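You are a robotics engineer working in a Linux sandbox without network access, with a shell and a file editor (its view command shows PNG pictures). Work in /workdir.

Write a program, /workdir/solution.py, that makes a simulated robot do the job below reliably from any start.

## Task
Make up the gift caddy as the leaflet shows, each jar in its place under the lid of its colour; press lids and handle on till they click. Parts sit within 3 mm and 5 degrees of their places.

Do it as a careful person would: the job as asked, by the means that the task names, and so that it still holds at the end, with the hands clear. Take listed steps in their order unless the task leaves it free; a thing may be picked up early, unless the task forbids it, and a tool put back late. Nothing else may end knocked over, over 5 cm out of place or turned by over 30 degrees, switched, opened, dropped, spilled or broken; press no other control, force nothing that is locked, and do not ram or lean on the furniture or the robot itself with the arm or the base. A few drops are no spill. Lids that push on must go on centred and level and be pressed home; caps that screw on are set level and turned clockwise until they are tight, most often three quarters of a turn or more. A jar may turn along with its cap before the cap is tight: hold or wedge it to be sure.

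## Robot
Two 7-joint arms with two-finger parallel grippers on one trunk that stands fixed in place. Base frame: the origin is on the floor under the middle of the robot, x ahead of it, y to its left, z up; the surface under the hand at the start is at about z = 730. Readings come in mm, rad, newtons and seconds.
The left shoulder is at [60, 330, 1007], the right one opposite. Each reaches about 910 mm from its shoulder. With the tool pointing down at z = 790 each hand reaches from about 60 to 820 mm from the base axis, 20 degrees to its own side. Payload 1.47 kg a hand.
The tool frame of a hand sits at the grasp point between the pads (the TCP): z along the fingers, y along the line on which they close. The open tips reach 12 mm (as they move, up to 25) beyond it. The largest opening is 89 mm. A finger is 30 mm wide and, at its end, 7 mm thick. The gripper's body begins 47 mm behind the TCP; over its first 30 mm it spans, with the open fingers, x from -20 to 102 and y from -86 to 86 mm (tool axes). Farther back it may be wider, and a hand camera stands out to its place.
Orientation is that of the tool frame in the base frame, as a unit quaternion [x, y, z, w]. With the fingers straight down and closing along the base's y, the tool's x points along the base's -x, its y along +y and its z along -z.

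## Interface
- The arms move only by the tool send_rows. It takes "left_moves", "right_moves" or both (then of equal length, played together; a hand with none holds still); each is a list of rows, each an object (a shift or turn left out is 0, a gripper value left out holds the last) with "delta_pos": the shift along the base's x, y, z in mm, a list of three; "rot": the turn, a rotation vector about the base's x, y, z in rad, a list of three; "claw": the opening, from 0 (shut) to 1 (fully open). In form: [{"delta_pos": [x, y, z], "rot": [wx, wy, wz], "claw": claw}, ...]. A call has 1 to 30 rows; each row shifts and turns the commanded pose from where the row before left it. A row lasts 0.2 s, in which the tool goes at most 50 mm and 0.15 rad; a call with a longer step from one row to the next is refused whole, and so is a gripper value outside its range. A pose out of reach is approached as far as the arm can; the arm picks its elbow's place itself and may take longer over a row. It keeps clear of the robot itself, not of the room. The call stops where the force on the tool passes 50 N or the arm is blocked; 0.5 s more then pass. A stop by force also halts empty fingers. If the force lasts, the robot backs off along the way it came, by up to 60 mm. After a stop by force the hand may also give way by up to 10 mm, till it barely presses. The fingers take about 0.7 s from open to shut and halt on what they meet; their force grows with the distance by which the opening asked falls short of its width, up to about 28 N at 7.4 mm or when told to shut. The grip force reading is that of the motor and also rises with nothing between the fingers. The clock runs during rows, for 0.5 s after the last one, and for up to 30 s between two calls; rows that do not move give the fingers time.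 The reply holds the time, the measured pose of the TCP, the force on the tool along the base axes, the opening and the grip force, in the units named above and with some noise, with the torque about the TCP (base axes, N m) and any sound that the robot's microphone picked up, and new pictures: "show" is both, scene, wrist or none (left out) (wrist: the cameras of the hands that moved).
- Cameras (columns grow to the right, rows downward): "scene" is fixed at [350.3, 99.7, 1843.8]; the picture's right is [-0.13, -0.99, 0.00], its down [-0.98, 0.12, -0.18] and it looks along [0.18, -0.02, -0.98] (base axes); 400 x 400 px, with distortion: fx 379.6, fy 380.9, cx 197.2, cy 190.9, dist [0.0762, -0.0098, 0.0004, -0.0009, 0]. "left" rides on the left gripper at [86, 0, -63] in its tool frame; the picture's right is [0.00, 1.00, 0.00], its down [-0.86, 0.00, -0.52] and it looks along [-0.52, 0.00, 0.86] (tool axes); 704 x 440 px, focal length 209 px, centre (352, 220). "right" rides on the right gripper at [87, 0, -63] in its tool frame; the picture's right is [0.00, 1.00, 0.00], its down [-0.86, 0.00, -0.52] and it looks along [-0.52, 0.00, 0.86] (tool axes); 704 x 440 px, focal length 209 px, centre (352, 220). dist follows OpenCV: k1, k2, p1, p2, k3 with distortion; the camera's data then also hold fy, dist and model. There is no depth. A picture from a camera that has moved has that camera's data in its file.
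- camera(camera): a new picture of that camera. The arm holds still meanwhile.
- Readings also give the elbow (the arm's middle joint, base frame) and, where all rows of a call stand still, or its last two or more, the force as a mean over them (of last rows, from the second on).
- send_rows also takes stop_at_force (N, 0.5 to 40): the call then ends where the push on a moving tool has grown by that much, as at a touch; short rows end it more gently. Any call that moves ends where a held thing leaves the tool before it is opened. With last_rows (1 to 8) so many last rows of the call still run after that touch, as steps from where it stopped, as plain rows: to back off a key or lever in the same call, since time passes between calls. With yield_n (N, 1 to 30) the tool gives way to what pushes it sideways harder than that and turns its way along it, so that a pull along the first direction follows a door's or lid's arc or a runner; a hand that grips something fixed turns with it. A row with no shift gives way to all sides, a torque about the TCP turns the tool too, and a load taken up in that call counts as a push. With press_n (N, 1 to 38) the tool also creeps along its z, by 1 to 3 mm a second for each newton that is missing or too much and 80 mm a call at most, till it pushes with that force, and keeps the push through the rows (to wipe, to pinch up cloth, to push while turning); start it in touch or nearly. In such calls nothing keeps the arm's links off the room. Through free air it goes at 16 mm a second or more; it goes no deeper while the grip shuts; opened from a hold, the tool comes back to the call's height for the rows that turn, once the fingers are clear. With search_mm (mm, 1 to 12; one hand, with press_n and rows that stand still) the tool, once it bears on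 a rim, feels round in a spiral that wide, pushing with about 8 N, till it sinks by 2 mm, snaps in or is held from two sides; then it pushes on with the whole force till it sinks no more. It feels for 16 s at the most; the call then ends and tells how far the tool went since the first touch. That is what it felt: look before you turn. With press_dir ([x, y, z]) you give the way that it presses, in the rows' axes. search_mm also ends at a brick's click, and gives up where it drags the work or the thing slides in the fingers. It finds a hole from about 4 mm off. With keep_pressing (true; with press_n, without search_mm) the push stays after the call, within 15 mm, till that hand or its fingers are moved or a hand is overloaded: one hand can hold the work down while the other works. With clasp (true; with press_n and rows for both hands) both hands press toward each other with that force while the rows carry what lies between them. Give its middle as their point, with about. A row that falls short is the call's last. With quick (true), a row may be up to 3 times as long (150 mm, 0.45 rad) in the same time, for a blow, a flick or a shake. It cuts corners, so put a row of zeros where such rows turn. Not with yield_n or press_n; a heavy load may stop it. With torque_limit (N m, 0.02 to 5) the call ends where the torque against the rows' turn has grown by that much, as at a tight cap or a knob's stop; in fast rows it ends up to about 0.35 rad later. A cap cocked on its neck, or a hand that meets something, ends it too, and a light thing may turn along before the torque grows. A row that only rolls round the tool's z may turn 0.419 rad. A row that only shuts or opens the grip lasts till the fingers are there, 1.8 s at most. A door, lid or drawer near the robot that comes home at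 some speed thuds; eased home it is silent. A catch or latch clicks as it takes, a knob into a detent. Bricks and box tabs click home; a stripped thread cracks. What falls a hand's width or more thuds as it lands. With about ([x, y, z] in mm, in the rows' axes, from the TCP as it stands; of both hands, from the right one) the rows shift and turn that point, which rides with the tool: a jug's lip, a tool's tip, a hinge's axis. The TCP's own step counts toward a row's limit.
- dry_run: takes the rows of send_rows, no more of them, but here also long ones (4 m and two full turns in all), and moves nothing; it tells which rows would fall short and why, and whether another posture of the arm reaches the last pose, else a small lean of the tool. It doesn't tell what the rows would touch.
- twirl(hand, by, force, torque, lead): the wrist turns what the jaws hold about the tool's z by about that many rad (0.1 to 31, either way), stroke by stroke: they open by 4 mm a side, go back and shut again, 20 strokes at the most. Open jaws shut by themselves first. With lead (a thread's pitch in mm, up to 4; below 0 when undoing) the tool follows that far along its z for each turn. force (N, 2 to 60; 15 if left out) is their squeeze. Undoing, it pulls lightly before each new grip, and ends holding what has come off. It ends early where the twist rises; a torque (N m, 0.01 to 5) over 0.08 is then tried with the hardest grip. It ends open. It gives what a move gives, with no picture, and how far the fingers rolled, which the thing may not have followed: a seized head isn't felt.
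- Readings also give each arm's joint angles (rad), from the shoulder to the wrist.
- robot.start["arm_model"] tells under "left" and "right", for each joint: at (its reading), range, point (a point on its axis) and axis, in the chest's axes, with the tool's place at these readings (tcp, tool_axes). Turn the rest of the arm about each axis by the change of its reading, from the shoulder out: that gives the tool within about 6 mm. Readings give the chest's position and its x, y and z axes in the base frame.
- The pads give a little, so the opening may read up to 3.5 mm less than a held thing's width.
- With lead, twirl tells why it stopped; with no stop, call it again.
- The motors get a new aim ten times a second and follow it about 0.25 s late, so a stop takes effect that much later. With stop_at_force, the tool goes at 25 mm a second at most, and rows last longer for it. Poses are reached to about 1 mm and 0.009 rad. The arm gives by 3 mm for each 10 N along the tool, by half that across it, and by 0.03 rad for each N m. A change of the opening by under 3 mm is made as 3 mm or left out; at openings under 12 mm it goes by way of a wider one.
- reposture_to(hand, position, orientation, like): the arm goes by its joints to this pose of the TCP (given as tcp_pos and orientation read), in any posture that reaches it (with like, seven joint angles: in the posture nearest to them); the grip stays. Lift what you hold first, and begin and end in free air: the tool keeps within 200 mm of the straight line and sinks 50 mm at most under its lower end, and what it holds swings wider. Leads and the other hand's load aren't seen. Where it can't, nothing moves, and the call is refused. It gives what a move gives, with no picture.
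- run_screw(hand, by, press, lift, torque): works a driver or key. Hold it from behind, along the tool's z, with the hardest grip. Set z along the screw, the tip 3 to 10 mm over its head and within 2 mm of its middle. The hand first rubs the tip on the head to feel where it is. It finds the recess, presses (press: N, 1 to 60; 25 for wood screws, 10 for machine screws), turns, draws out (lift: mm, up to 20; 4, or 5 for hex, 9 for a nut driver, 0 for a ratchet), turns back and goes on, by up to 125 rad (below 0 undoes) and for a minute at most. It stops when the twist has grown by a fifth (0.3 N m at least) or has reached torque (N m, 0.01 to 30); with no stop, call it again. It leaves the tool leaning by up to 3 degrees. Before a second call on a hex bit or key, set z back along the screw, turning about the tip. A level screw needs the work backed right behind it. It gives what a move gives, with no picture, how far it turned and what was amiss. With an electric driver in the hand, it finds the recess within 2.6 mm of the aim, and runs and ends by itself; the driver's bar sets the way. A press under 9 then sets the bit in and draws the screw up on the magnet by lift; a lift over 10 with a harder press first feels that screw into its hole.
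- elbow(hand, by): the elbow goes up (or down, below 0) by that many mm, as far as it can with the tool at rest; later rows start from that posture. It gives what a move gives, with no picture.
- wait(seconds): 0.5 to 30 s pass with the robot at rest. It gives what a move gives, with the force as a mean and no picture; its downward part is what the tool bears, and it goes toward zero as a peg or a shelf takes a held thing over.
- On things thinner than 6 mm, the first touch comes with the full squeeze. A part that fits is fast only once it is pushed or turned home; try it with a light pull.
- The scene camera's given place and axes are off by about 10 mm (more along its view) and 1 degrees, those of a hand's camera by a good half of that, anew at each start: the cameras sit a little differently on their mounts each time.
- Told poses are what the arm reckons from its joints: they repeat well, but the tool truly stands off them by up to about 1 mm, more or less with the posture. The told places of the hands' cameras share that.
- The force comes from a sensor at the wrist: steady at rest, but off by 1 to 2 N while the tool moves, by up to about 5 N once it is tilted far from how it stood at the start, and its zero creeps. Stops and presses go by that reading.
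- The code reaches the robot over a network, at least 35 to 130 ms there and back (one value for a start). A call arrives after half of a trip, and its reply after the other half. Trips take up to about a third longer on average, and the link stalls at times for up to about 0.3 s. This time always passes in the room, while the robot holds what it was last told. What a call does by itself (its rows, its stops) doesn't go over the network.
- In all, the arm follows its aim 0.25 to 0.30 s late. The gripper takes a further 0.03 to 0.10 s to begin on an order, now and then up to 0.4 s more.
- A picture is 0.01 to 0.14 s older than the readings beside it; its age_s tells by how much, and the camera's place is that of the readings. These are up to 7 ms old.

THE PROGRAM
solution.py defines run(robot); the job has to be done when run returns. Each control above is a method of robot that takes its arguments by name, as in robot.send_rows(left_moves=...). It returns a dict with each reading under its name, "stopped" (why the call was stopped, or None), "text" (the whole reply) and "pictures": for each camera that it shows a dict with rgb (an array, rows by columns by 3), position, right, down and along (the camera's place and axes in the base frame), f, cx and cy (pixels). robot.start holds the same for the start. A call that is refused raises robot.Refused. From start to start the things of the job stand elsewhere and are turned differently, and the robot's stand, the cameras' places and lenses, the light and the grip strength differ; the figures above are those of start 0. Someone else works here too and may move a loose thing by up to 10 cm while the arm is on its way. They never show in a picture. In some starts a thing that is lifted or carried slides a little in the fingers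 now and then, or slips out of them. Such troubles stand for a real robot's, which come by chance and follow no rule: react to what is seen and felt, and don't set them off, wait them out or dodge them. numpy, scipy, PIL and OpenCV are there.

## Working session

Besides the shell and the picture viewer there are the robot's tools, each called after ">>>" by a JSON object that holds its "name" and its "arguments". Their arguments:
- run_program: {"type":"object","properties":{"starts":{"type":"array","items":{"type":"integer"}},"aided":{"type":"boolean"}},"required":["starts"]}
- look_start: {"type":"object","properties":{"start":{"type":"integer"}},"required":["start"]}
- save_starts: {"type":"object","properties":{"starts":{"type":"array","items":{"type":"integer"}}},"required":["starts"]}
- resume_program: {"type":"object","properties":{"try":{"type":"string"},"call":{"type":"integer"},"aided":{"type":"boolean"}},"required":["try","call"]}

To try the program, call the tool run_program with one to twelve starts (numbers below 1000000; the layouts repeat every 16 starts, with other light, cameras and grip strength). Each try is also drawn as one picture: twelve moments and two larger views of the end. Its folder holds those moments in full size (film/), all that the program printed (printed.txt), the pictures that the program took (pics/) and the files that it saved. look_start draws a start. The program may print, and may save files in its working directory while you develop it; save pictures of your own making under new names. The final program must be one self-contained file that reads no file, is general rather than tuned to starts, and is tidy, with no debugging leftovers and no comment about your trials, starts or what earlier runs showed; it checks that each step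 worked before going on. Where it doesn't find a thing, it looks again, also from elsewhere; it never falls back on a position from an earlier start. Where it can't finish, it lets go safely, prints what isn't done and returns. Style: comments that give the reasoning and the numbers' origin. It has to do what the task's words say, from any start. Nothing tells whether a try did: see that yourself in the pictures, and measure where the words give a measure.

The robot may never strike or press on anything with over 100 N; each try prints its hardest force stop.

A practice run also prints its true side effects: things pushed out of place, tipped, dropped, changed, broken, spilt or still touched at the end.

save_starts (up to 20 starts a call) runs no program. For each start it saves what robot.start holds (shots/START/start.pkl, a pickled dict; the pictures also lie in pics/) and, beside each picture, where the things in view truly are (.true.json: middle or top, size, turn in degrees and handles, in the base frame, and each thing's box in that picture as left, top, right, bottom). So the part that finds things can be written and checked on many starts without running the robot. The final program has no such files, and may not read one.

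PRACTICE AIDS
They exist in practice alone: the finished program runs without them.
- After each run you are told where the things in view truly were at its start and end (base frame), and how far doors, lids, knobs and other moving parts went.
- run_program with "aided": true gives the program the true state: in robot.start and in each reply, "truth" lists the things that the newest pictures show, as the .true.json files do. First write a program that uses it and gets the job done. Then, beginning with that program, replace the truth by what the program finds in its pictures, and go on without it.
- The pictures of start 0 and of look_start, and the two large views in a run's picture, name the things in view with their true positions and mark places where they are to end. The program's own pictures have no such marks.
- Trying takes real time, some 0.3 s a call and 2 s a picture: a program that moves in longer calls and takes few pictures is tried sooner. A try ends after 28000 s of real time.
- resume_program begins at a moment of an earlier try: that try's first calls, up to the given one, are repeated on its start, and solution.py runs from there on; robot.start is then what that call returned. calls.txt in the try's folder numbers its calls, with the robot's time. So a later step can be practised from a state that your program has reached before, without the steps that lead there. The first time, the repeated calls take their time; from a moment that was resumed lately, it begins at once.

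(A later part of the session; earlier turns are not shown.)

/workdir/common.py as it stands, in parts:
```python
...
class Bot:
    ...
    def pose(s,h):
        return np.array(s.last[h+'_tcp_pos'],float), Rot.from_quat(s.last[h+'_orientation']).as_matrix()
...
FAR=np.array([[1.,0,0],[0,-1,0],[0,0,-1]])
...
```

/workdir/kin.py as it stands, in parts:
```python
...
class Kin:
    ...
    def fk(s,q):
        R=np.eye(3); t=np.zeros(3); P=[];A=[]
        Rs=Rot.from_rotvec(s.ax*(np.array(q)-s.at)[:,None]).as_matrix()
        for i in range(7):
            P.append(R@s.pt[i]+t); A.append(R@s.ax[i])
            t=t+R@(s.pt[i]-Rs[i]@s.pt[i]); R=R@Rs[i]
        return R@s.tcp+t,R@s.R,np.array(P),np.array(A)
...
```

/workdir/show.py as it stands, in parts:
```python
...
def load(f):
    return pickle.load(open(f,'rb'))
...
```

View /workdir/runs/004_start0/film.png

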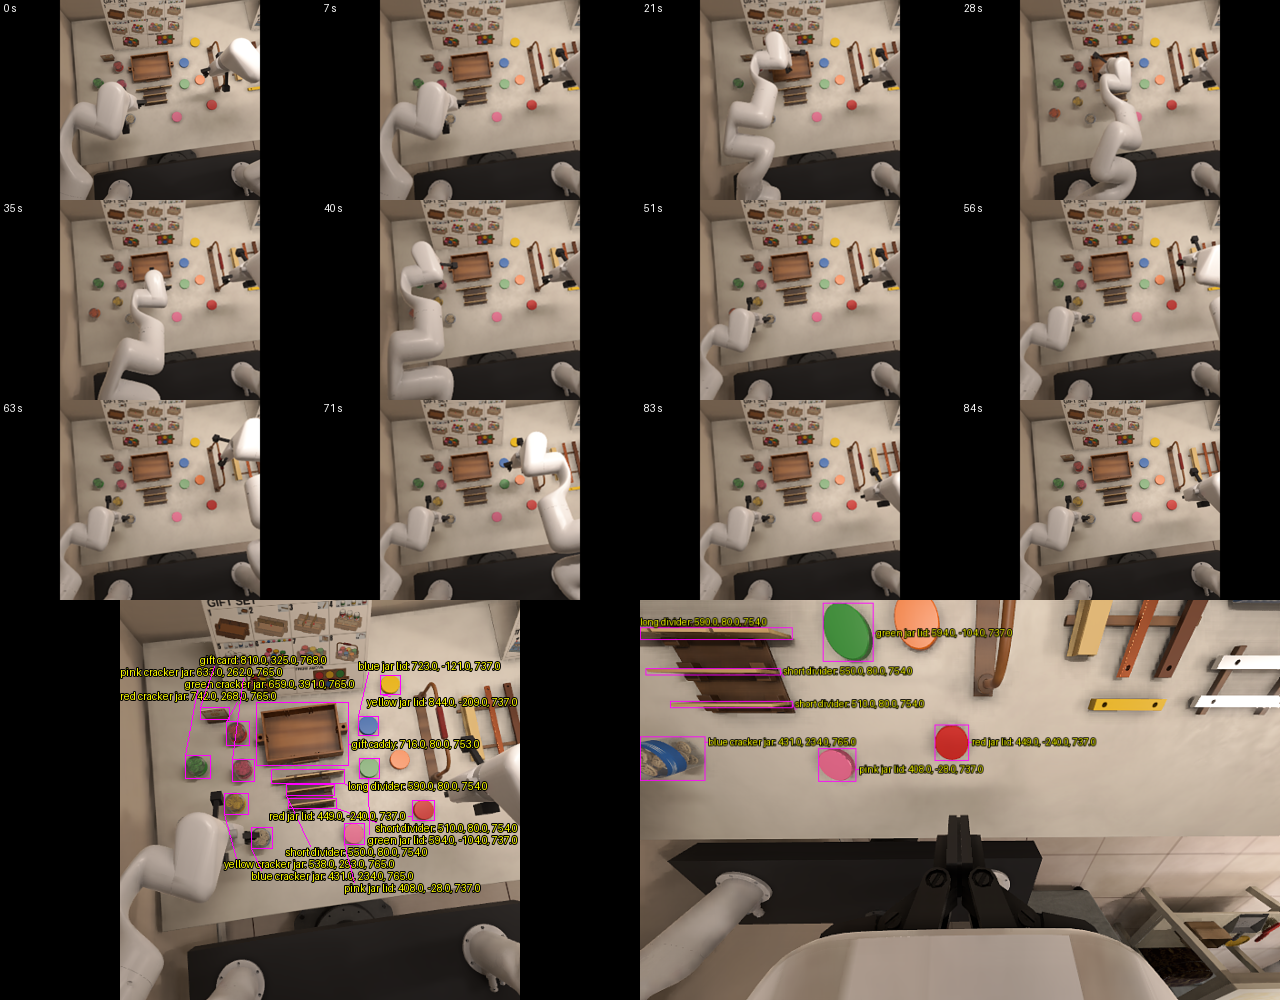

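```bash
cd /workdir; cat > t_ctrl.py <<'E'
from kin import *
import re
np.set_printoptions(precision=3,suppress=True,linewidth=150)
d=pickle.load(open('shots/0/start.pkl','rb'))
def track(k,q,p1,R1,n=40):
    p0,R0,_,_=k.fk(q); w=Rot.from_matrix(R1@R0.T).as_rotvec(); q=np.array(q)
    for i in range(1,n+1):
        pt=p0+(p1-p0)*i/n; Rt=Rot.from_rotvec(w*i/n).as_matrix()@R0
        for it in range(2):
            p,R,P,A=k.fk(q)
            J=np.vstack([np.cross(A,p-P).T/1000,A.T])
            e=np.r_[(pt-p)/1000,Rot.from_matrix(Rt@R.T).as_rotvec()]
            q=q+np.linalg.pinv(J)@e
    return q
for h in('left','right'):
    k=Kin(d,h); qs=[d[h+'_joint angles']]
    for l in open('runs/004_start0/printed.txt'):
        if l.startswith(h+' to'): qs.append(eval(l.split(' q ')[1]))
    for a,b in zip(qs,qs[1:]):
        p,R,_,_=k.fk(b); print(h,track(k,a,p,R)-b, np.array(b)-a)
E
python3 t_ctrl.py | cut -c1-130
cat common.py kin.py | grep -v "^from common" | sed '/^if __name__/,$d' > base.py
cat base.py > solution.py; cat >> solution.py <<'E'
def run(robot):
    np.set_printoptions(precision=3,suppress=True,linewidth=150)
    b=Bot(robot); k=Kin(robot.start,'left')
    def rep(tag,r):
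        b.last=r
        p,R=b.pose('left'); print(tag,r['t'],p,np.degrees(Rot.from_matrix(R@FAR.T).as_rotvec()).round(2),r['left_joint angles'],r['stopped'])
    for q in ([0.3,0.1,0.,1.9,0,1.25,0],[0.,-0.5,0.,2.5,0,0.9,0],[-0.4,-0.5,0.5,2.5,0.3,0.9,0],[0.4,0.6,0,1.5,0,1.1,0]):
        p,R,_,_=k.fk(q); print('goal',p,np.degrees(Rot.from_matrix(R@FAR.T).as_rotvec()).round(2),q)
        r=robot.reposture_to(hand='left',position=list(p),orientation=list(Rot.from_matrix(R).as_quat()),like=q)
        rep('rep',r)
        rep('wait',robot.wait(seconds=1))
        rep('zero',robot.send_rows(left_moves=[{}]*5))
    print(r['text'][:200])
    for i in range(3): rep('zero',robot.send_rows(left_moves=[{}]))
    for i in range(5): rep('x+.5',robot.send_rows(left_moves=[{'delta_pos':[.5,0,0]}]))
    for i in range(3): rep('x-1',robot.send_rows(left_moves=[{'delta_pos':[-1,0,0]}]))
    for i in range(3): rep('rz',robot.send_rows(left_moves=[{'rot':[0,0,0.005]}]))
    rep('big',robot.send_rows(left_moves=[{'delta_pos':[-40,0,0]}]*2))
    rep('wait',robot.wait(seconds=0.5));rep('wait',robot.wait(seconds=0.5))
    rep('big',robot.send_rows(left_moves=[{'delta_pos':[40,0,0]}]*2+[{}]*2))
    rep('wait',robot.wait(seconds=0.5));rep('wait',robot.wait(seconds=0.5))
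E
```

```text
left [ 0.048 -0.006 -0.044 -0.    -0.009  0.001  0.007] [-0.273  0.151  0.071  0.024  0.113 -0.131  1.347]
left [-0.032 -0.005  0.036  0.    -0.008 -0.001  0.006] [ 0.011  0.306 -0.066 -0.209  0.21  -0.014  1.442]
left [ 0.02   0.009 -0.029 -0.001  0.022  0.004 -0.012] [-0.147  0.406  0.129 -0.304  0.202 -0.304 -0.016]
left [-0.017 -0.005  0.019  0.002 -0.026 -0.005  0.017] [ 0.021  0.065  0.174  0.283  0.145 -0.553 -0.3  ]
left [ 0.017  0.001 -0.031 -0.001  0.027  0.003 -0.011] [-0.466  0.283  0.393 -0.747 -0.232  0.776 -1.178]
left [-0.016 -0.002  0.026  0.001 -0.023 -0.002  0.011] [-0.014 -0.023 -0.117  0.152 -0.077 -0.075 -0.077]
left [ 0.003  0.001 -0.003 -0.001  0.005  0.001 -0.004] [ 0.639 -0.328 -0.309  0.886  0.36  -0.904  1.368]
left [-0.003 -0.004  0.006  0.001 -0.008 -0.002  0.004] [ 0.157  0.461 -0.48  -0.593 -0.012  0.662  1.056]
left [ 0.008  0.009 -0.015 -0.002  0.016  0.007 -0.007] [-0.108 -0.166  0.063  0.047  0.295  0.033  0.322]
left [-0.002 -0.002  0.002  0.    -0.002 -0.001  0.001] [ 0.347 -0.178 -0.136  0.33  -0.107  0.152  0.288]
left [-0.001 -0.001  0.001  0.    -0.001 -0.     0.001] [-0.209 -0.148  0.278  0.012 -0.237 -0.094 -1.425]
left [-0.009 -0.002  0.011  0.    -0.007 -0.001  0.004] [-0.224 -0.082  0.27   0.006 -0.185 -0.041 -1.438]
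left [-0.004 -0.001  0.005  0.    -0.003 -0.001  0.002] [-0.33   0.055 -0.085 -0.323  0.021  0.288 -0.344]
left [-0.001 -0.001  0.002  0.    -0.002 -0.001  0.001] [-0.23   0.304  0.106 -0.143  0.214 -0.495 -0.223]
left [ 0.011  0.006 -0.015 -0.002  0.017  0.008 -0.009] [ 0.194 -0.019 -0.171  0.218  0.418 -0.241  1.253]
left [-0.001 -0.001  0.001  0.    -0.001 -0.     0.001] [-0.014 -0.068 -0.18   0.    -0.33   0.623  0.131]
left [-0.006 -0.004  0.007  0.    -0.006 -0.002  0.004] [ 0.529 -0.37  -0.202  0.555 -0.175 -0.237  0.232]
left [ 0.003 -0.002 -0.003 -0.    -0.002  0.001  0.002] [ 0.045 -0.761  0.024  0.371 -0.862  0.05   0.66 ]
left [ 0.011 -0.006 -0.01  -0.001 -0.008  0.003  0.007] [-0.023 -0.014  0.044 -0.045 -0.002  0.072 -0.007]
right [-0.01  -0.008  0.005  0.001  0.008 -0.004 -0.007] [-0.81  -0.243  0.55   0.323  0.301 -0.059  1.337]
right [-0.02  -0.004  0.017  0.     0.005 -0.    -0.004] [-0.158 -0.361 -0.01  -0.12   0.324 -0.08   1.281]
right [-0.021  0.017  0.036  0.002 -0.031 -0.01   0.016] [-0.346 -0.742  0.153 -0.463  0.643 -0.212 -0.285]
right [ 0.018 -0.012 -0.023 -0.002  0.021  0.007 -0.013] [ 0.051  0.22  -0.063  0.482 -0.03  -0.305 -0.209]
right [-0.01   0.004  0.014  0.001 -0.009 -0.002  0.005] [-0.374 -0.125  0.339 -0.405 -0.161  0.436 -1.417]
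right [ 0.012 -0.007 -0.019 -0.001  0.013  0.004 -0.007] [ 0.04  -0.079 -0.107 -0.068  0.096  0.051  0.726]
right [-0.004  0.009  0.011  0.001 -0.011 -0.006  0.005] [ 0.21  -0.192 -0.425  0.044  0.321  0.115  2.12 ]
right [ 0.001 -0.001 -0.002 -0.     0.001  0.    -0.001] [ 0.186  0.189  0.239 -0.016 -0.249 -0.057 -1.122]
right [-0.006  0.005  0.008  0.001 -0.008 -0.004  0.004] [ 0.089 -0.128  0.113  0.244  0.155 -0.325 -0.021]
right [ 0.001 -0.    -0.001 -0.     0.001  0.001 -0.001] [-0.099  0.014  0.285 -0.042  0.239 -0.592 -0.626]
right [-0.046  0.022  0.107  0.007 -0.093 -0.025  0.031] [-0.299 -0.267  0.035 -0.802 -0.284  0.915 -0.691]
right [-0.005 -0.003  0.004  0.     0.003 -0.001 -0.003] [ 0.498  1.435 -0.344  1.293 -0.979 -0.046  1.846]
right [ 0.  0. -0. -0. -0.  0.  0.] [ 0.012 -0.016 -0.009 -0.018  0.014  0.02  -0.016]
right [-0.001 -0.     0.001  0.     0.    -0.    -0.   ] [-0.009  0.012  0.007  0.013 -0.011 -0.011  0.013]
right [-0.001 -0.001  0.001  0.     0.001 -0.    -0.001] [ 0.002  0.006  0.     0.005 -0.003 -0.003 -0.006]
```

>>> {"name": "run_program", "arguments": {"starts": [0]}}

```text
start 0: the program ran to its end; ended at 40 s after 32 calls; force stops 0; side effects: none; picture: runs/005_start0/film.png
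truly, at the start (base frame, mm): gift caddy middle [716.0, 80.0, 753.0], turned -90.0 degrees; long divider middle [590.0, 80.0, 754.0], turned -90.0 degrees; short divider middle [510.0, 80.0, 754.0], turned -90.0 degrees; short divider middle [550.0, 80.0, 754.0], turned -90.0 degrees; red cracker jar middle [742.0, 268.0, 765.0], turned 173.0 degrees; yellow cracker jar middle [538.0, 293.0, 765.0], turned -156.0 degrees; green cracker jar middle [659.0, 391.0, 765.0], turned 43.0 degrees; pink cracker jar middle [633.0, 262.0, 765.0], turned 178.0 degrees; blue cracker jar middle [431.0, 234.0, 765.0], turned -166.0 degrees; orange cracker jar middle [491.0, 425.0, 765.0], turned -156.0 degrees; gift card middle [810.0, 325.0, 768.0], turned -90.0 degrees; red jar lid middle [449.0, -240.0, 737.0], turned -152.0 degrees; yellow jar lid middle [844.0, -209.0, 737.0], turned 31.0 degrees; green jar lid middle [594.0, -104.0, 737.0], turned -96.0 degrees; pink jar lid middle [408.0, -28.0, 737.0], turned 45.0 degrees; blue jar lid middle [723.0, -121.0, 737.0], turned -73.0 degrees
truly, at the end (base frame, mm): gift caddy middle [716.0, 80.0, 753.0], turned -90.0 degrees; long divider middle [590.0, 80.0, 754.0], turned -90.0 degrees; short divider middle [510.0, 80.0, 754.0], turned -90.0 degrees; short divider middle [550.0, 80.0, 754.0], turned -90.0 degrees; red cracker jar middle [742.0, 268.0, 765.0], turned 173.0 degrees; yellow cracker jar middle [538.0, 293.0, 765.0], turned -156.0 degrees; green cracker jar middle [659.0, 391.0, 765.0], turned 43.0 degrees; pink cracker jar middle [633.0, 262.0, 765.0], turned 178.0 degrees; blue cracker jar middle [431.0, 234.0, 765.0], turned -166.0 degrees; orange cracker jar middle [491.0, 425.0, 765.0], turned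 -156.0 degrees; gift card middle [810.0, 325.0, 768.0], turned -90.0 degrees; red jar lid middle [449.0, -240.0, 737.0], turned -152.0 degrees; yellow jar lid middle [844.0, -209.0, 737.0], turned 31.0 degrees; green jar lid middle [594.0, -104.0, 737.0], turned -96.0 degrees; pink jar lid middle [408.0, -28.0, 737.0], turned 45.0 degrees; blue jar lid middle [723.0, -121.0, 737.0], turned -73.0 degrees
.501, -0.009, 1.098, 0.003] None
zero 21.4 [617.1  93.7 862.8] [  0.58   3.23 -22.95] [0.389, 0.599, 0.014, 1.501, -0.009, 1.098, 0.003] None
t: 18.2
left_tcp_pos: [617.3, 93.9, 862.3]
left_orientation: [0.98, -0.199, -0.028, -0.005]
left_force: [0.2, 0.0, -0.8]
left_wrist_torque: [0.0, 0.03, 0.0]
left_opening: 88.8
left_finger_force: 0.1
l
zero 22.3 [617.1  93.7 862.8] [  0.58   3.23 -22.95] [0.389, 0.599, 0.014, 1.501, -0.009, 1.098, 0.003] None
zero 23.1 [617.1  93.7 862.8] [  0.58   3.23 -22.95] [0.389, 0.599, 0.014, 1.501, -0.009, 1.098, 0.003] None
zero 23.9 [617.1  93.7 862.8] [  0.58   3.23 -22.95] [0.389, 0.599, 0.014, 1.501, -0.009, 1.098, 0.003] None
x+.5 24.7 [617.1  93.7 862.8] [  0.58   3.23 -22.95] [0.389, 0.599, 0.014, 1.501, -0.009, 1.098, 0.003] None
x+.5 25.6 [618.4  93.8 862.9] [  0.58   3.23 -22.95] [0.389, 0.602, 0.014, 1.496, -0.009, 1.1, 0.003] None
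x+.5 26.4 [618.3  93.7 862.9] [  0.58   3.23 -22.95] [0.389, 0.602, 0.014, 1.496, -0.009, 1.1, 0.003] None
x+.5 27.2 [619.5  94.9 862.9] [  0.58   3.23 -22.95] [0.387, 0.604, 0.014, 1.492, -0.007, 1.101, 0.0] None
x+.5 28.0 [619.3  94.8 862.7] [  0.58   3.23 -22.95] [0.387, 0.604, 0.014, 1.492, -0.007, 1.101, 0.002] None
x-1 28.9 [619.3  94.8 862.8] [  0.58   3.23 -22.95] [0.387, 0.604, 0.014, 1.492, -0.007, 1.101, 0.002] None
x-1 29.7 [617.1  94.3 862.4] [  0.58   3.23 -22.97] [0.389, 0.599, 0.014, 1.503, -0.009, 1.098, 0.003] None
x-1 30.5 [617.3  94.4 862.5] [  0.58   3.23 -22.95] [0.389, 0.599, 0.014, 1.503, -0.009, 1.098, 0.003] None
rz 31.4 [616.1  94.4 862.5] [  0.58   3.12 -22.5 ] [0.391, 0.595, 0.012, 1.508, -0.007, 1.094, 0.012] None
rz 32.2 [616.   94.5 862.4] [  0.58   3.12 -22.5 ] [0.389, 0.595, 0.012, 1.508, -0.007, 1.094, 0.01] None
rz 33.0 [616.   94.5 862.3] [  0.58   3.23 -22.03] [0.391, 0.595, 0.012, 1.508, -0.005, 1.094, 0.019] None
big 34.2 [535.9  94.2 862.3] [  0.58   3.11 -22.03] [0.429, 0.358, 0.031, 1.88, -0.007, 0.96, 0.08] None
wait 35.2 [536.4  94.3 862.2] [  0.58   3.23 -22.03] [0.429, 0.36, 0.031, 1.876, -0.007, 0.963, 0.079] None
wait 36.3 [536.4  94.3 862.2] [  0.58   3.23 -22.03] [0.429, 0.36, 0.031, 1.876, -0.007, 0.963, 0.079] None
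big 37.7 [616.8  94.2 862. ] [  0.58   3.23 -22.03] [0.386, 0.597, 0.017, 1.504, -0.009, 1.096, 0.021] None
wait 38.8 [616.7  94.2 862.1] [  0.58   3.23 -22.03] [0.386, 0.597, 0.017, 1.506, -0.009, 1.096, 0.021] None
wait 39.9 [616.7  94.2 862. ] [  0.58   3.23 -22.03] [0.386, 0.597, 0.017, 1.506, -0.009, 1.096, 0.021] None
```

```bash
cd /workdir; head -16 runs/005_start0/printed.txt
```

```text
goal [512.924 189.877 967.75 ] [  0.94   6.17 -17.19] [0.3, 0.1, 0.0, 1.9, 0, 1.25, 0]
rep 3.8 [512.7 190.1 967.9] [  1.04   6.1  -17.15] [0.391, 0.099, -0.094, 1.901, 0.007, 1.25, -0.007] None
wait 5.4 [512.6 190.1 967.8] [  1.04   6.1  -17.27] [0.391, 0.098, -0.094, 1.902, 0.007, 1.248, -0.009] None
zero 7.0 [512.6 190.1 967.8] [  1.04   6.1  -17.27] [0.391, 0.098, -0.094, 1.902, 0.007, 1.248, -0.009] None
goal [442.249 330.011 995.917] [  0.   -13.84  -0.02] [0.0, -0.5, 0.0, 2.5, 0, 0.9, 0]
rep 8.5 [441.7 330.1 995.9] [ -0.23 -13.89  -0.11] [0.0, -0.503, -0.002, 2.501, 0.005, 0.899, -0.007] None
wait 10.0 [442.2 329.9 996. ] [ -0.11 -13.78  -0.34] [0.0, -0.499, -0.002, 2.498, 0.003, 0.902, -0.007] None
zero 11.7 [442.2 329.9 996. ] [ -0.11 -13.78  -0.34] [0.0, -0.499, -0.002, 2.498, 0.003, 0.902, -0.007] None
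goal [441.992 275.895 972.248] [ -1.48 -11.66   5.35] [-0.4, -0.5, 0.5, 2.5, 0.3, 0.9, 0]
rep 13.0 [442.4 275.8 972.2] [ -1.61 -11.59   5.28] [-0.37, -0.489, 0.471, 2.499, 0.281, 0.895, 0.012] None
wait 14.6 [442.1 275.7 972.4] [ -1.61 -11.71   5.17] [-0.367, -0.49, 0.469, 2.499, 0.281, 0.895, 0.01] None
zero 16.2 [442.1 275.7 972.4] [ -1.61 -11.71   5.17] [-0.367, -0.49, 0.469, 2.499, 0.281, 0.895, 0.01] None
goal [617.261  94.325 862.437] [  0.67   3.31 -22.93] [0.4, 0.6, 0, 1.5, 0, 1.1, 0]
rep 18.2 [617.3  93.9 862.3] [  0.58   3.23 -22.95] [0.389, 0.599, 0.014, 1.503, -0.007, 1.096, 0.003] None
wait 19.8 [617.1  93.7 862.8] [  0.58   3.23 -22.95] [0.389, 0.599, 0.014, 1.501, -0.009, 1.098, 0.003] None
zero 21.4 [617.1  93.7 862.8] [  0.58   3.23 -22.95] [0.389, 0.599, 0.014, 1.501, -0.009, 1.098, 0.003] None
```

```bash
cd /workdir; cat > ba.py <<'E'
import numpy as np,pickle,cv2,glob,itertools
from scipy.spatial.transform import Rotation as Rot
from scipy.optimize import least_squares
from scipy.sparse import lil_matrix
def camR(p):
    R=np.array([p['right'],p['down'],p['along']]).T
    u,_,vt=np.linalg.svd(R); return u@vt
def feats(p):
    g=cv2.cvtColor(p['rgb'],cv2.COLOR_RGB2GRAY)
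    m=np.full(g.shape,255,np.uint8); m[335:]=0
    k,d=cv2.SIFT_create(contrastThreshold=0.02,enable_precise_upscale=True).detectAndCompute(g,m)
    d=np.sqrt(d/(d.sum(1,keepdims=True)+1e-9))
    return np.array([x.pt for x in k]),d
def rays(uv,R,f=209.1,c=(351.5,219.5)):
    d=np.c_[(uv-c)/f,np.ones(len(uv))]; d/=np.linalg.norm(d,axis=1)[:,None]; return d@R.T
def tri(c1,d1,c2,d2):
    b=c2-c1; a=(d1*d2).sum(1); e=(d1*b).sum(-1); g=(d2*b).sum(-1); den=1-a*a+1e-9
    s=(e-a*g)/den; t=(a*e-g)/den
    P=c1+s[:,None]*d1; Q=c2+t[:,None]*d2
    n=np.cross(d1,d2); n/=np.linalg.norm(n,axis=1)[:,None]+1e-12
    return (P+Q)/2,(n*b).sum(-1),s,t
def matches(ps):
    F=[feats(p) for p in ps]; M=[]
    for i,j in itertools.combinations(range(len(ps)),2):
        if np.linalg.norm(ps[i]['position']-ps[j]['position'])<30: continue
        mm=cv2.BFMatcher().knnMatch(F[i][1],F[j][1],k=2)
        ab=np.array([(a.queryIdx,a.trainIdx) for a,b in mm if a.distance<0.75*b.distance])
        if len(ab)==0: continue
        u,v=F[i][0][ab[:,0]],F[j][0][ab[:,1]]
        P,e,s,t=tri(ps[i]['position'],rays(u,camR(ps[i])),ps[j]['position'],rays(v,camR(ps[j])))
        ok=(abs(e)<25)&(s>60)&(t>60)&(P[:,2]>700)&(P[:,2]<1100)&(np.linalg.norm(u-v,axis=1)>4)
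        M+=[(i,j,*a,*b) for a,b in zip(u[ok],v[ok])]
    return np.array(M)
def solve(ps,M,free=(1,1,1),sv=(0.4,0.001)):
    I,J=M[:,0].astype(int),M[:,1].astype(int); n=len(ps)
    C=np.array([p['position'] for p in ps]); R=np.array([camR(p) for p in ps])
    def poses(x):
        v=x[10:].reshape(n,6)
        Rr=Rot.from_rotvec(v[:,3:]).as_matrix()@R
        return C+v[:,:3]+R@x[:3],Rr@Rot.from_rotvec(x[3:6]).as_matrix()
    def ray(uv,x):
        q=(uv-(351.5+x[7],219.5+x[8]))/(209.1+x[6]); q=q*(1+x[9]*(q*q).sum(1,keepdims=True))
        d=np.c_[q,np.ones(len(q))]; return d/np.linalg.norm(d,axis=1)[:,None]
    def res(x,raw=False):
        c,r=poses(x)
        d1=np.einsum('nij,nj->ni',r[I],ray(M[:,2:4],x)); d2=np.einsum('nij,nj->ni',r[J],ray(M[:,4:6],x))
        P,e,s,t=tri(c[I],d1,c[J],d2); e=e/np.hypot(s,t)*209
        if raw: return P,e
        v=x[10:].reshape(n,6)
        e=e/sc; e=np.sign(e)*np.sqrt(np.log1p(e*e))*sc/0.3
        return np.r_[e,x[:3]/8,x[3:6]/0.02,x[6]/(5 if free[0] else .01),x[7:9]/(5 if free[1] else .01),x[9]/(.05 if free[2] else 1e-5),v[:,:3].ravel()/sv[0],v[:,3:].ravel()/sv[1]]
    x=np.zeros(10+6*n)
    for sc in (8,3,1,0.5):
        x=least_squares(res,x,x_scale='jac',max_nfev=15).x
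    P,e=res(x,True)
    return x,P,e,poses(x)
if __name__=='__main__':
    np.set_printoptions(precision=3,suppress=True,linewidth=150)
    fs=sorted(glob.glob('runs/00[34]_start0/snap*pkl')); A=[dict(pickle.load(open(f,'rb')),name=f.split('_')[-1][:-4]+f[7]) for f in fs]
    out={}
    for h in('left','right'):
        ps=[p for p in A if p['hand']==h and 'claw' not in p['name']]
        M=matches(ps); print(h,len(ps),len(M))
        for free in ((1,1,1),(0,0,0)):
            x,P,e,(c,r)=solve(ps,M,free)
            print(x[:3],np.degrees(x[3:6]),x[6:10],np.mean(abs(e)<1),np.median(abs(e)), x[10:].reshape(-1,6).std(0))
        for p,a,b in zip(ps,c,r): out[h[0]+'_'+p['name']]=dict(rgb=p['rgb'],c=a,R=b)
    pickle.dump(out,open('cal0.pkl','wb')); print(list(out))
E
time python3 ba.py
```

```text
left 28 2811
[-0.395  3.46  -1.323] [ 0.121 -0.694  0.023] [ 0.368  0.035  1.322 -0.   ] 0.823906083244397 0.1967791962490164 [0.217 0.265 0.341 0.    0.    0.001]
[-0.402  2.686 -0.612] [ 0.266 -0.701  0.026] [-0.     0.     0.001 -0.   ] 0.8221273568125222 0.20223104736978942 [0.22  0.252 0.34  0.    0.    0.001]
right 14 629
[ -1.104   8.23  -11.419] [-0.114  0.637  0.59 ] [ 1.071 -0.458  0.758  0.001] 0.7424483306836248 0.3127214933411286 [0.249 0.236 0.231 0.    0.    0.   ]
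[ -0.743   8.038 -10.371] [0.062 0.675 0.592] [ 0. -0.  0.  0.] 0.7456279809220986 0.32747958155796697 [0.212 0.256 0.248 0.001 0.    0.   ]
['l_leaf3', 'l_leafA3', 'l_leafB3', 'l_leafC3', 'l_leafD3', 'l_caddy3', 'l_caddy23', 'l_rack3', 'l_card3', 'l_jars3', 'l_l904', 'l_l1804', 'l_ov4', 'l_c04', 'l_c14', 'l_c24', 'l_c34', 'l_c44', 'l_c54', 'l_rack04', 'l_rack14', 'l_rack24', 'l_card04', 'l_card14', 'l_jar04', 'l_jar14', 'l_near4', 'l_park4', 'r_handle3', 'r_handle23', 'r_lid3', 'r_r904', 'r_r1804', 'r_ov4', 'r_h04', 'r_h14', 'r_h24', 'r_h34', 'r_l04', 'r_c64', 'r_c74', 'r_park4']
real	0m35.719s
user	1m1.448s
sys	0m0.488s
```

```bash
cd /workdir; cat > ortho.py <<'E'
import numpy as np,pickle,cv2
V=pickle.load(open('cal0.pkl','rb'))
def proj(v,P):
    q=(np.asarray(P,float)-v['c'])@v['R']; z=np.maximum(q[...,2],1e-3)
    return np.stack([351.5+209.1*q[...,0]/z,219.5+209.1*q[...,1]/z],-1)
def plane(v,o,a,b,ra,rb,s=8,grid=10,gain=1.4):
    # picture of plane o + u a + w b ; u to the right, w up
    u=np.arange(ra[0],ra[1],1/s); w=np.arange(rb[1],rb[0],-1/s)
    P=np.array(o)+u[None,:,None]*np.array(a)+w[:,None,None]*np.array(b)
    m=proj(v,P).astype(np.float32)
    im=cv2.remap(v['rgb'],m[...,0],m[...,1],cv2.INTER_CUBIC); im=np.clip(255*(im/255.)**(1/gain),0,255).astype(np.uint8)
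    for g in np.arange(np.ceil(ra[0]/grid)*grid,ra[1],grid):
        x=int(round((g-ra[0])*s)); im[::4,x]=(0,255,255); cv2.putText(im,f'{g:.0f}',(x+1,10),0,0.35,(0,0,255),1)
    for g in np.arange(np.ceil(rb[0]/grid)*grid,rb[1],grid):
        y=min(int(round((rb[1]-g)*s)),len(w)-1); im[y,::4]=(0,255,255); cv2.putText(im,f'{g:.0f}',(1,y-1),0,0.35,(0,0,255),1)
    return im
def save(n,im): cv2.imwrite('v/'+n+'.png',np.ascontiguousarray(im[...,::-1]))
E
python3 -c "
from ortho import *
ims=[cv2.resize(V[k]['rgb'],None,fx=0.75,fy=0.75,interpolation=cv2.INTER_AREA) for k in ['l_c04','l_c14','l_c24','l_c34','l_c44','l_c54','l_card04','l_card14','r_h04','r_h14','r_h34','r_l04']]
save('sheet',np.vstack([np.hstack(ims[i:i+3]) for i in range(0,12,3)]))
save('o1',plane(V['l_c04'],[720,80,776],[0,-1,0],[1,0,0],(-145,145),(-95,90),5))
"
```

```text
(no output)
```

View /workdir/v/sheet.png

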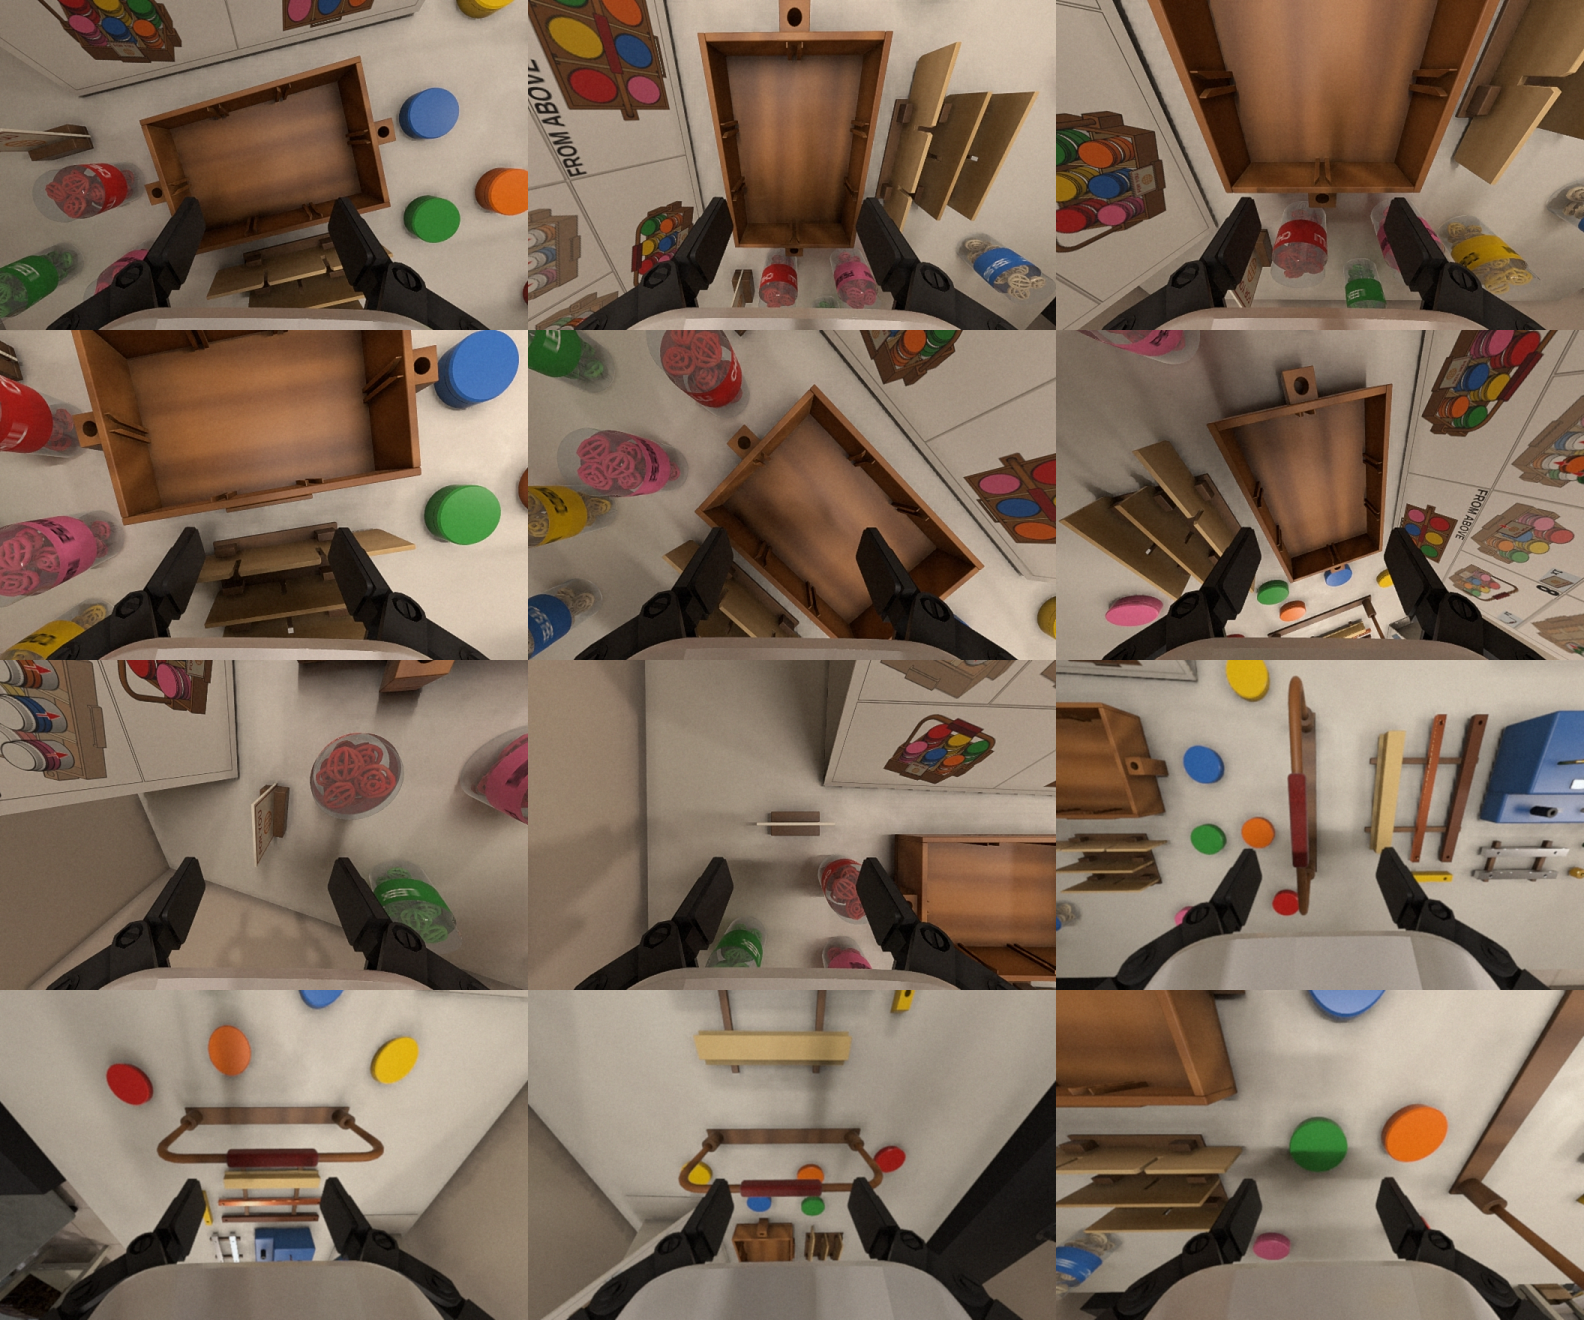

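View /workdir/v/o1.png

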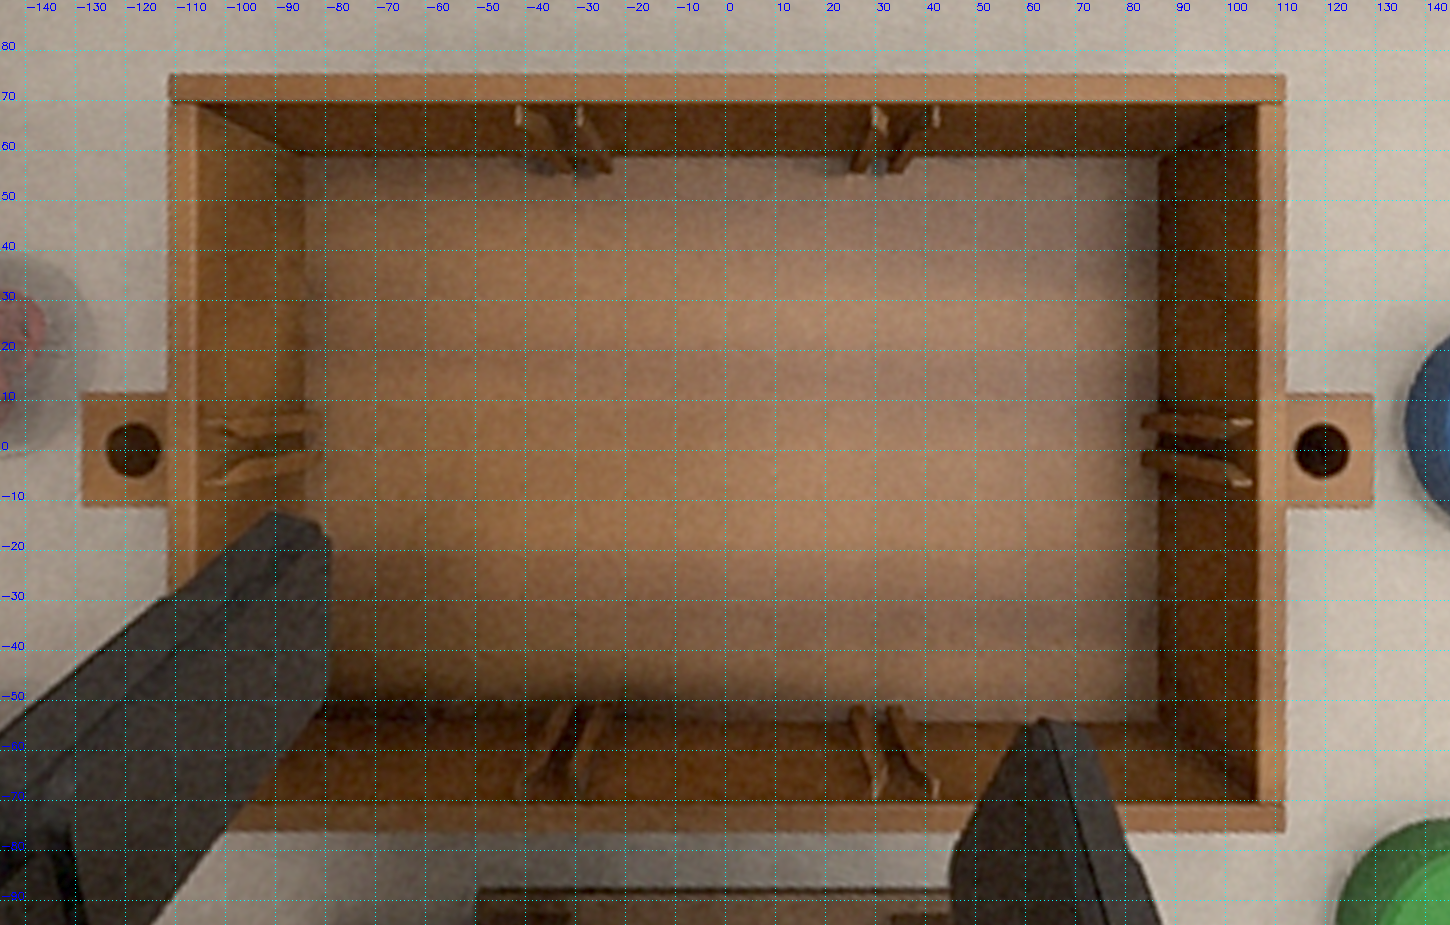

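```bash
cd /workdir; python3 -c "
from ortho import *
a=[plane(V[k],[720,80,766],[0,-1,0],[1,0,0],(105,145),(-20,20),9,5) for k in ('l_c04','l_c14','l_c34','l_caddy23')]
b=[plane(V[k],[644-8,80,730],[0,-1,0],[0,0,1],(-45,45),(-5,35),8,5) for k in ('l_rack3','l_caddy3')]
c=[plane(V[k],[644,80,752],[0,-1,0],[1,0,0],(-45,45),(-20,10),8,5) for k in ('l_caddy23','l_c34')]
save('o1',np.vstack([np.hstack(a),np.hstack(b),np.hstack(c)]))
a=[plane(V[k],[650,-310,730],[1,0,0],[0,0,1],(-150,150),(-10,160),2.6,10) for k in ('r_h14','r_h34','r_handle23','r_h24')]
save('o2',np.vstack([np.hstack(a[:2]),np.hstack(a[2:])]))
"
```

```text
(no output)
```

View /workdir/v/o1.png

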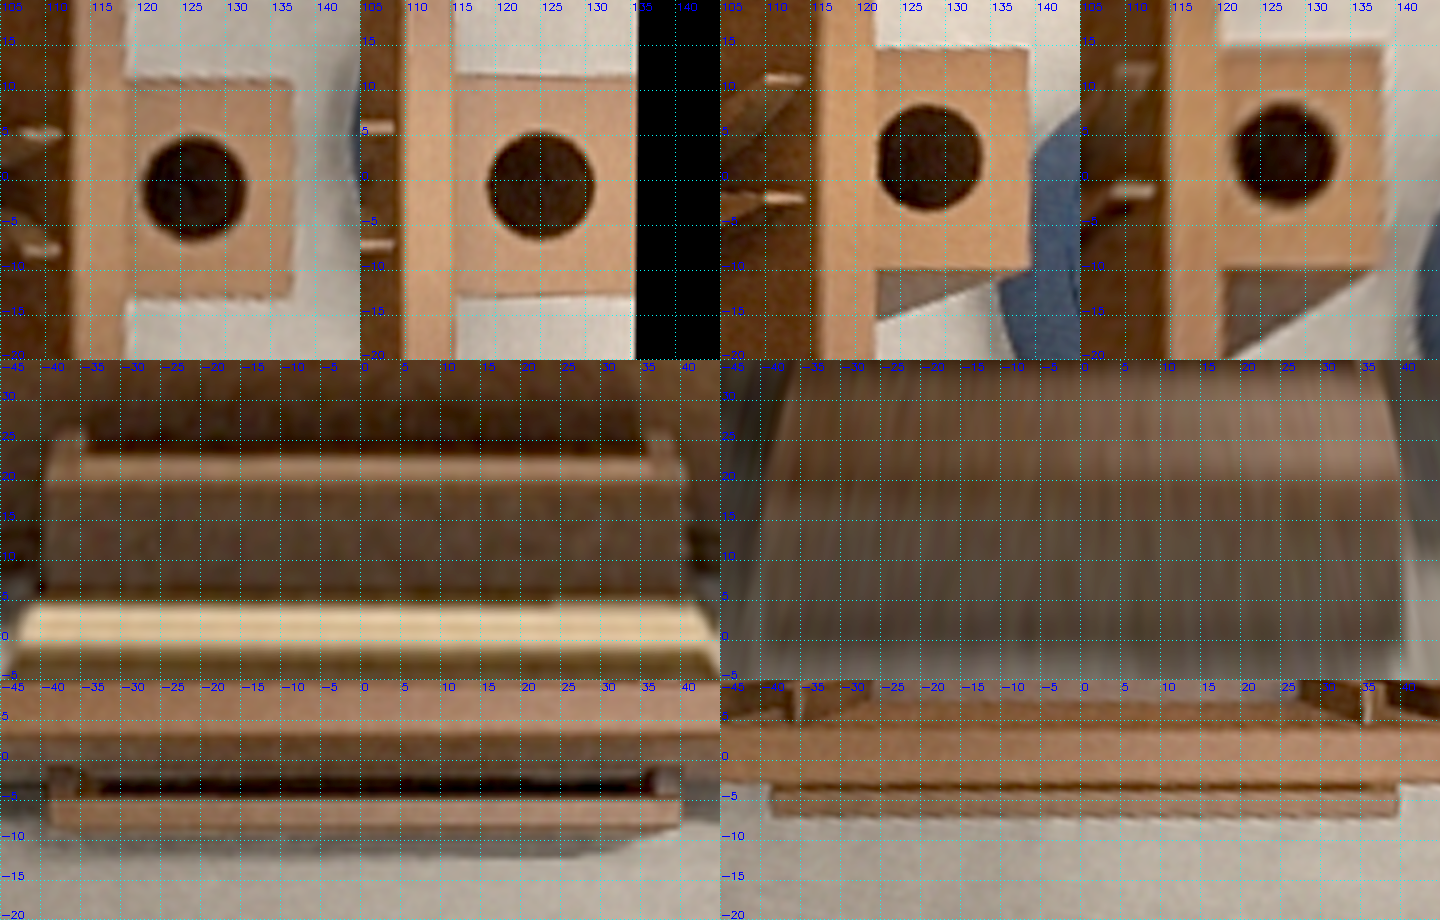

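View /workdir/v/o2.png

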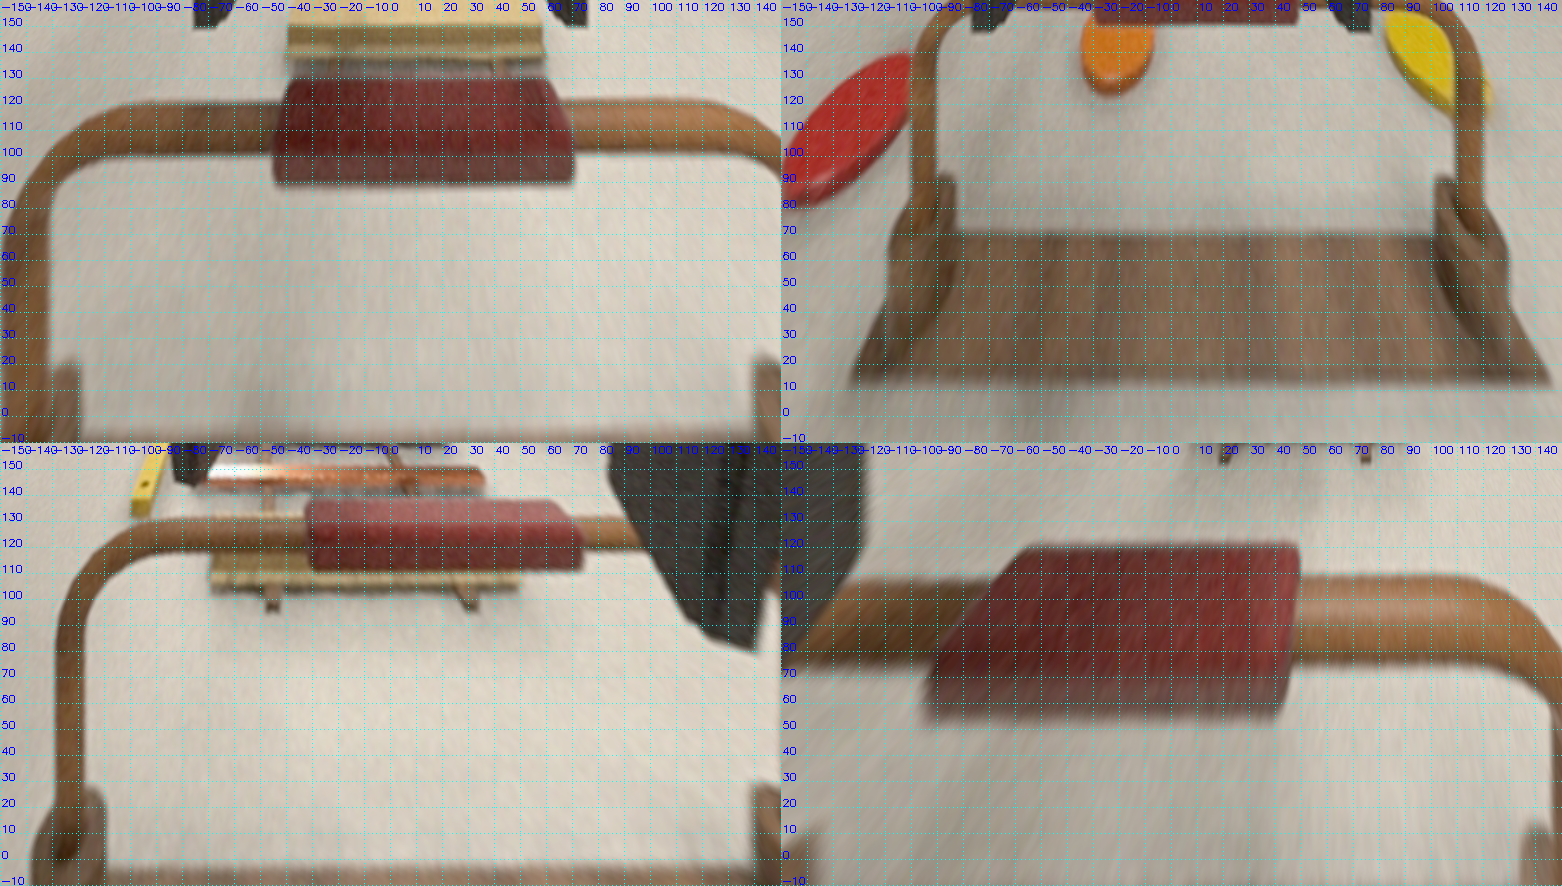

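```bash
cd /workdir; python3 -c "
from ortho import *
a=[plane(V[k],[655,-295,730],[1,0,0],[0,0,1],(-150,150),(-10,160),2.6,10) for k in ('r_h14','r_h34','r_handle23','r_h24')]
save('o2',np.vstack([np.hstack(a[:2]),np.hstack(a[2:])]))
a=[plane(V[k],[633,262,730],[0,-1,0],[0,0,1],(-40,40),(-15,85),5,10) for k in ('l_rack3','l_jars3')]
a+=[plane(V[k],[810,325,730],[0,-1,0],[0,0,1],(-40,40),(-15,85),5,10) for k in ('l_card3','l_leafA3')]
b=[plane(V['l_rack3'],[x,80,730],[0,-1,0],[0,0,1],(-10,90),(-5,55),8,5) for x in (588,508)]
save('o1',np.vstack([np.hstack(a),np.hstack(b)]))
"
```

```text
(no output)
```

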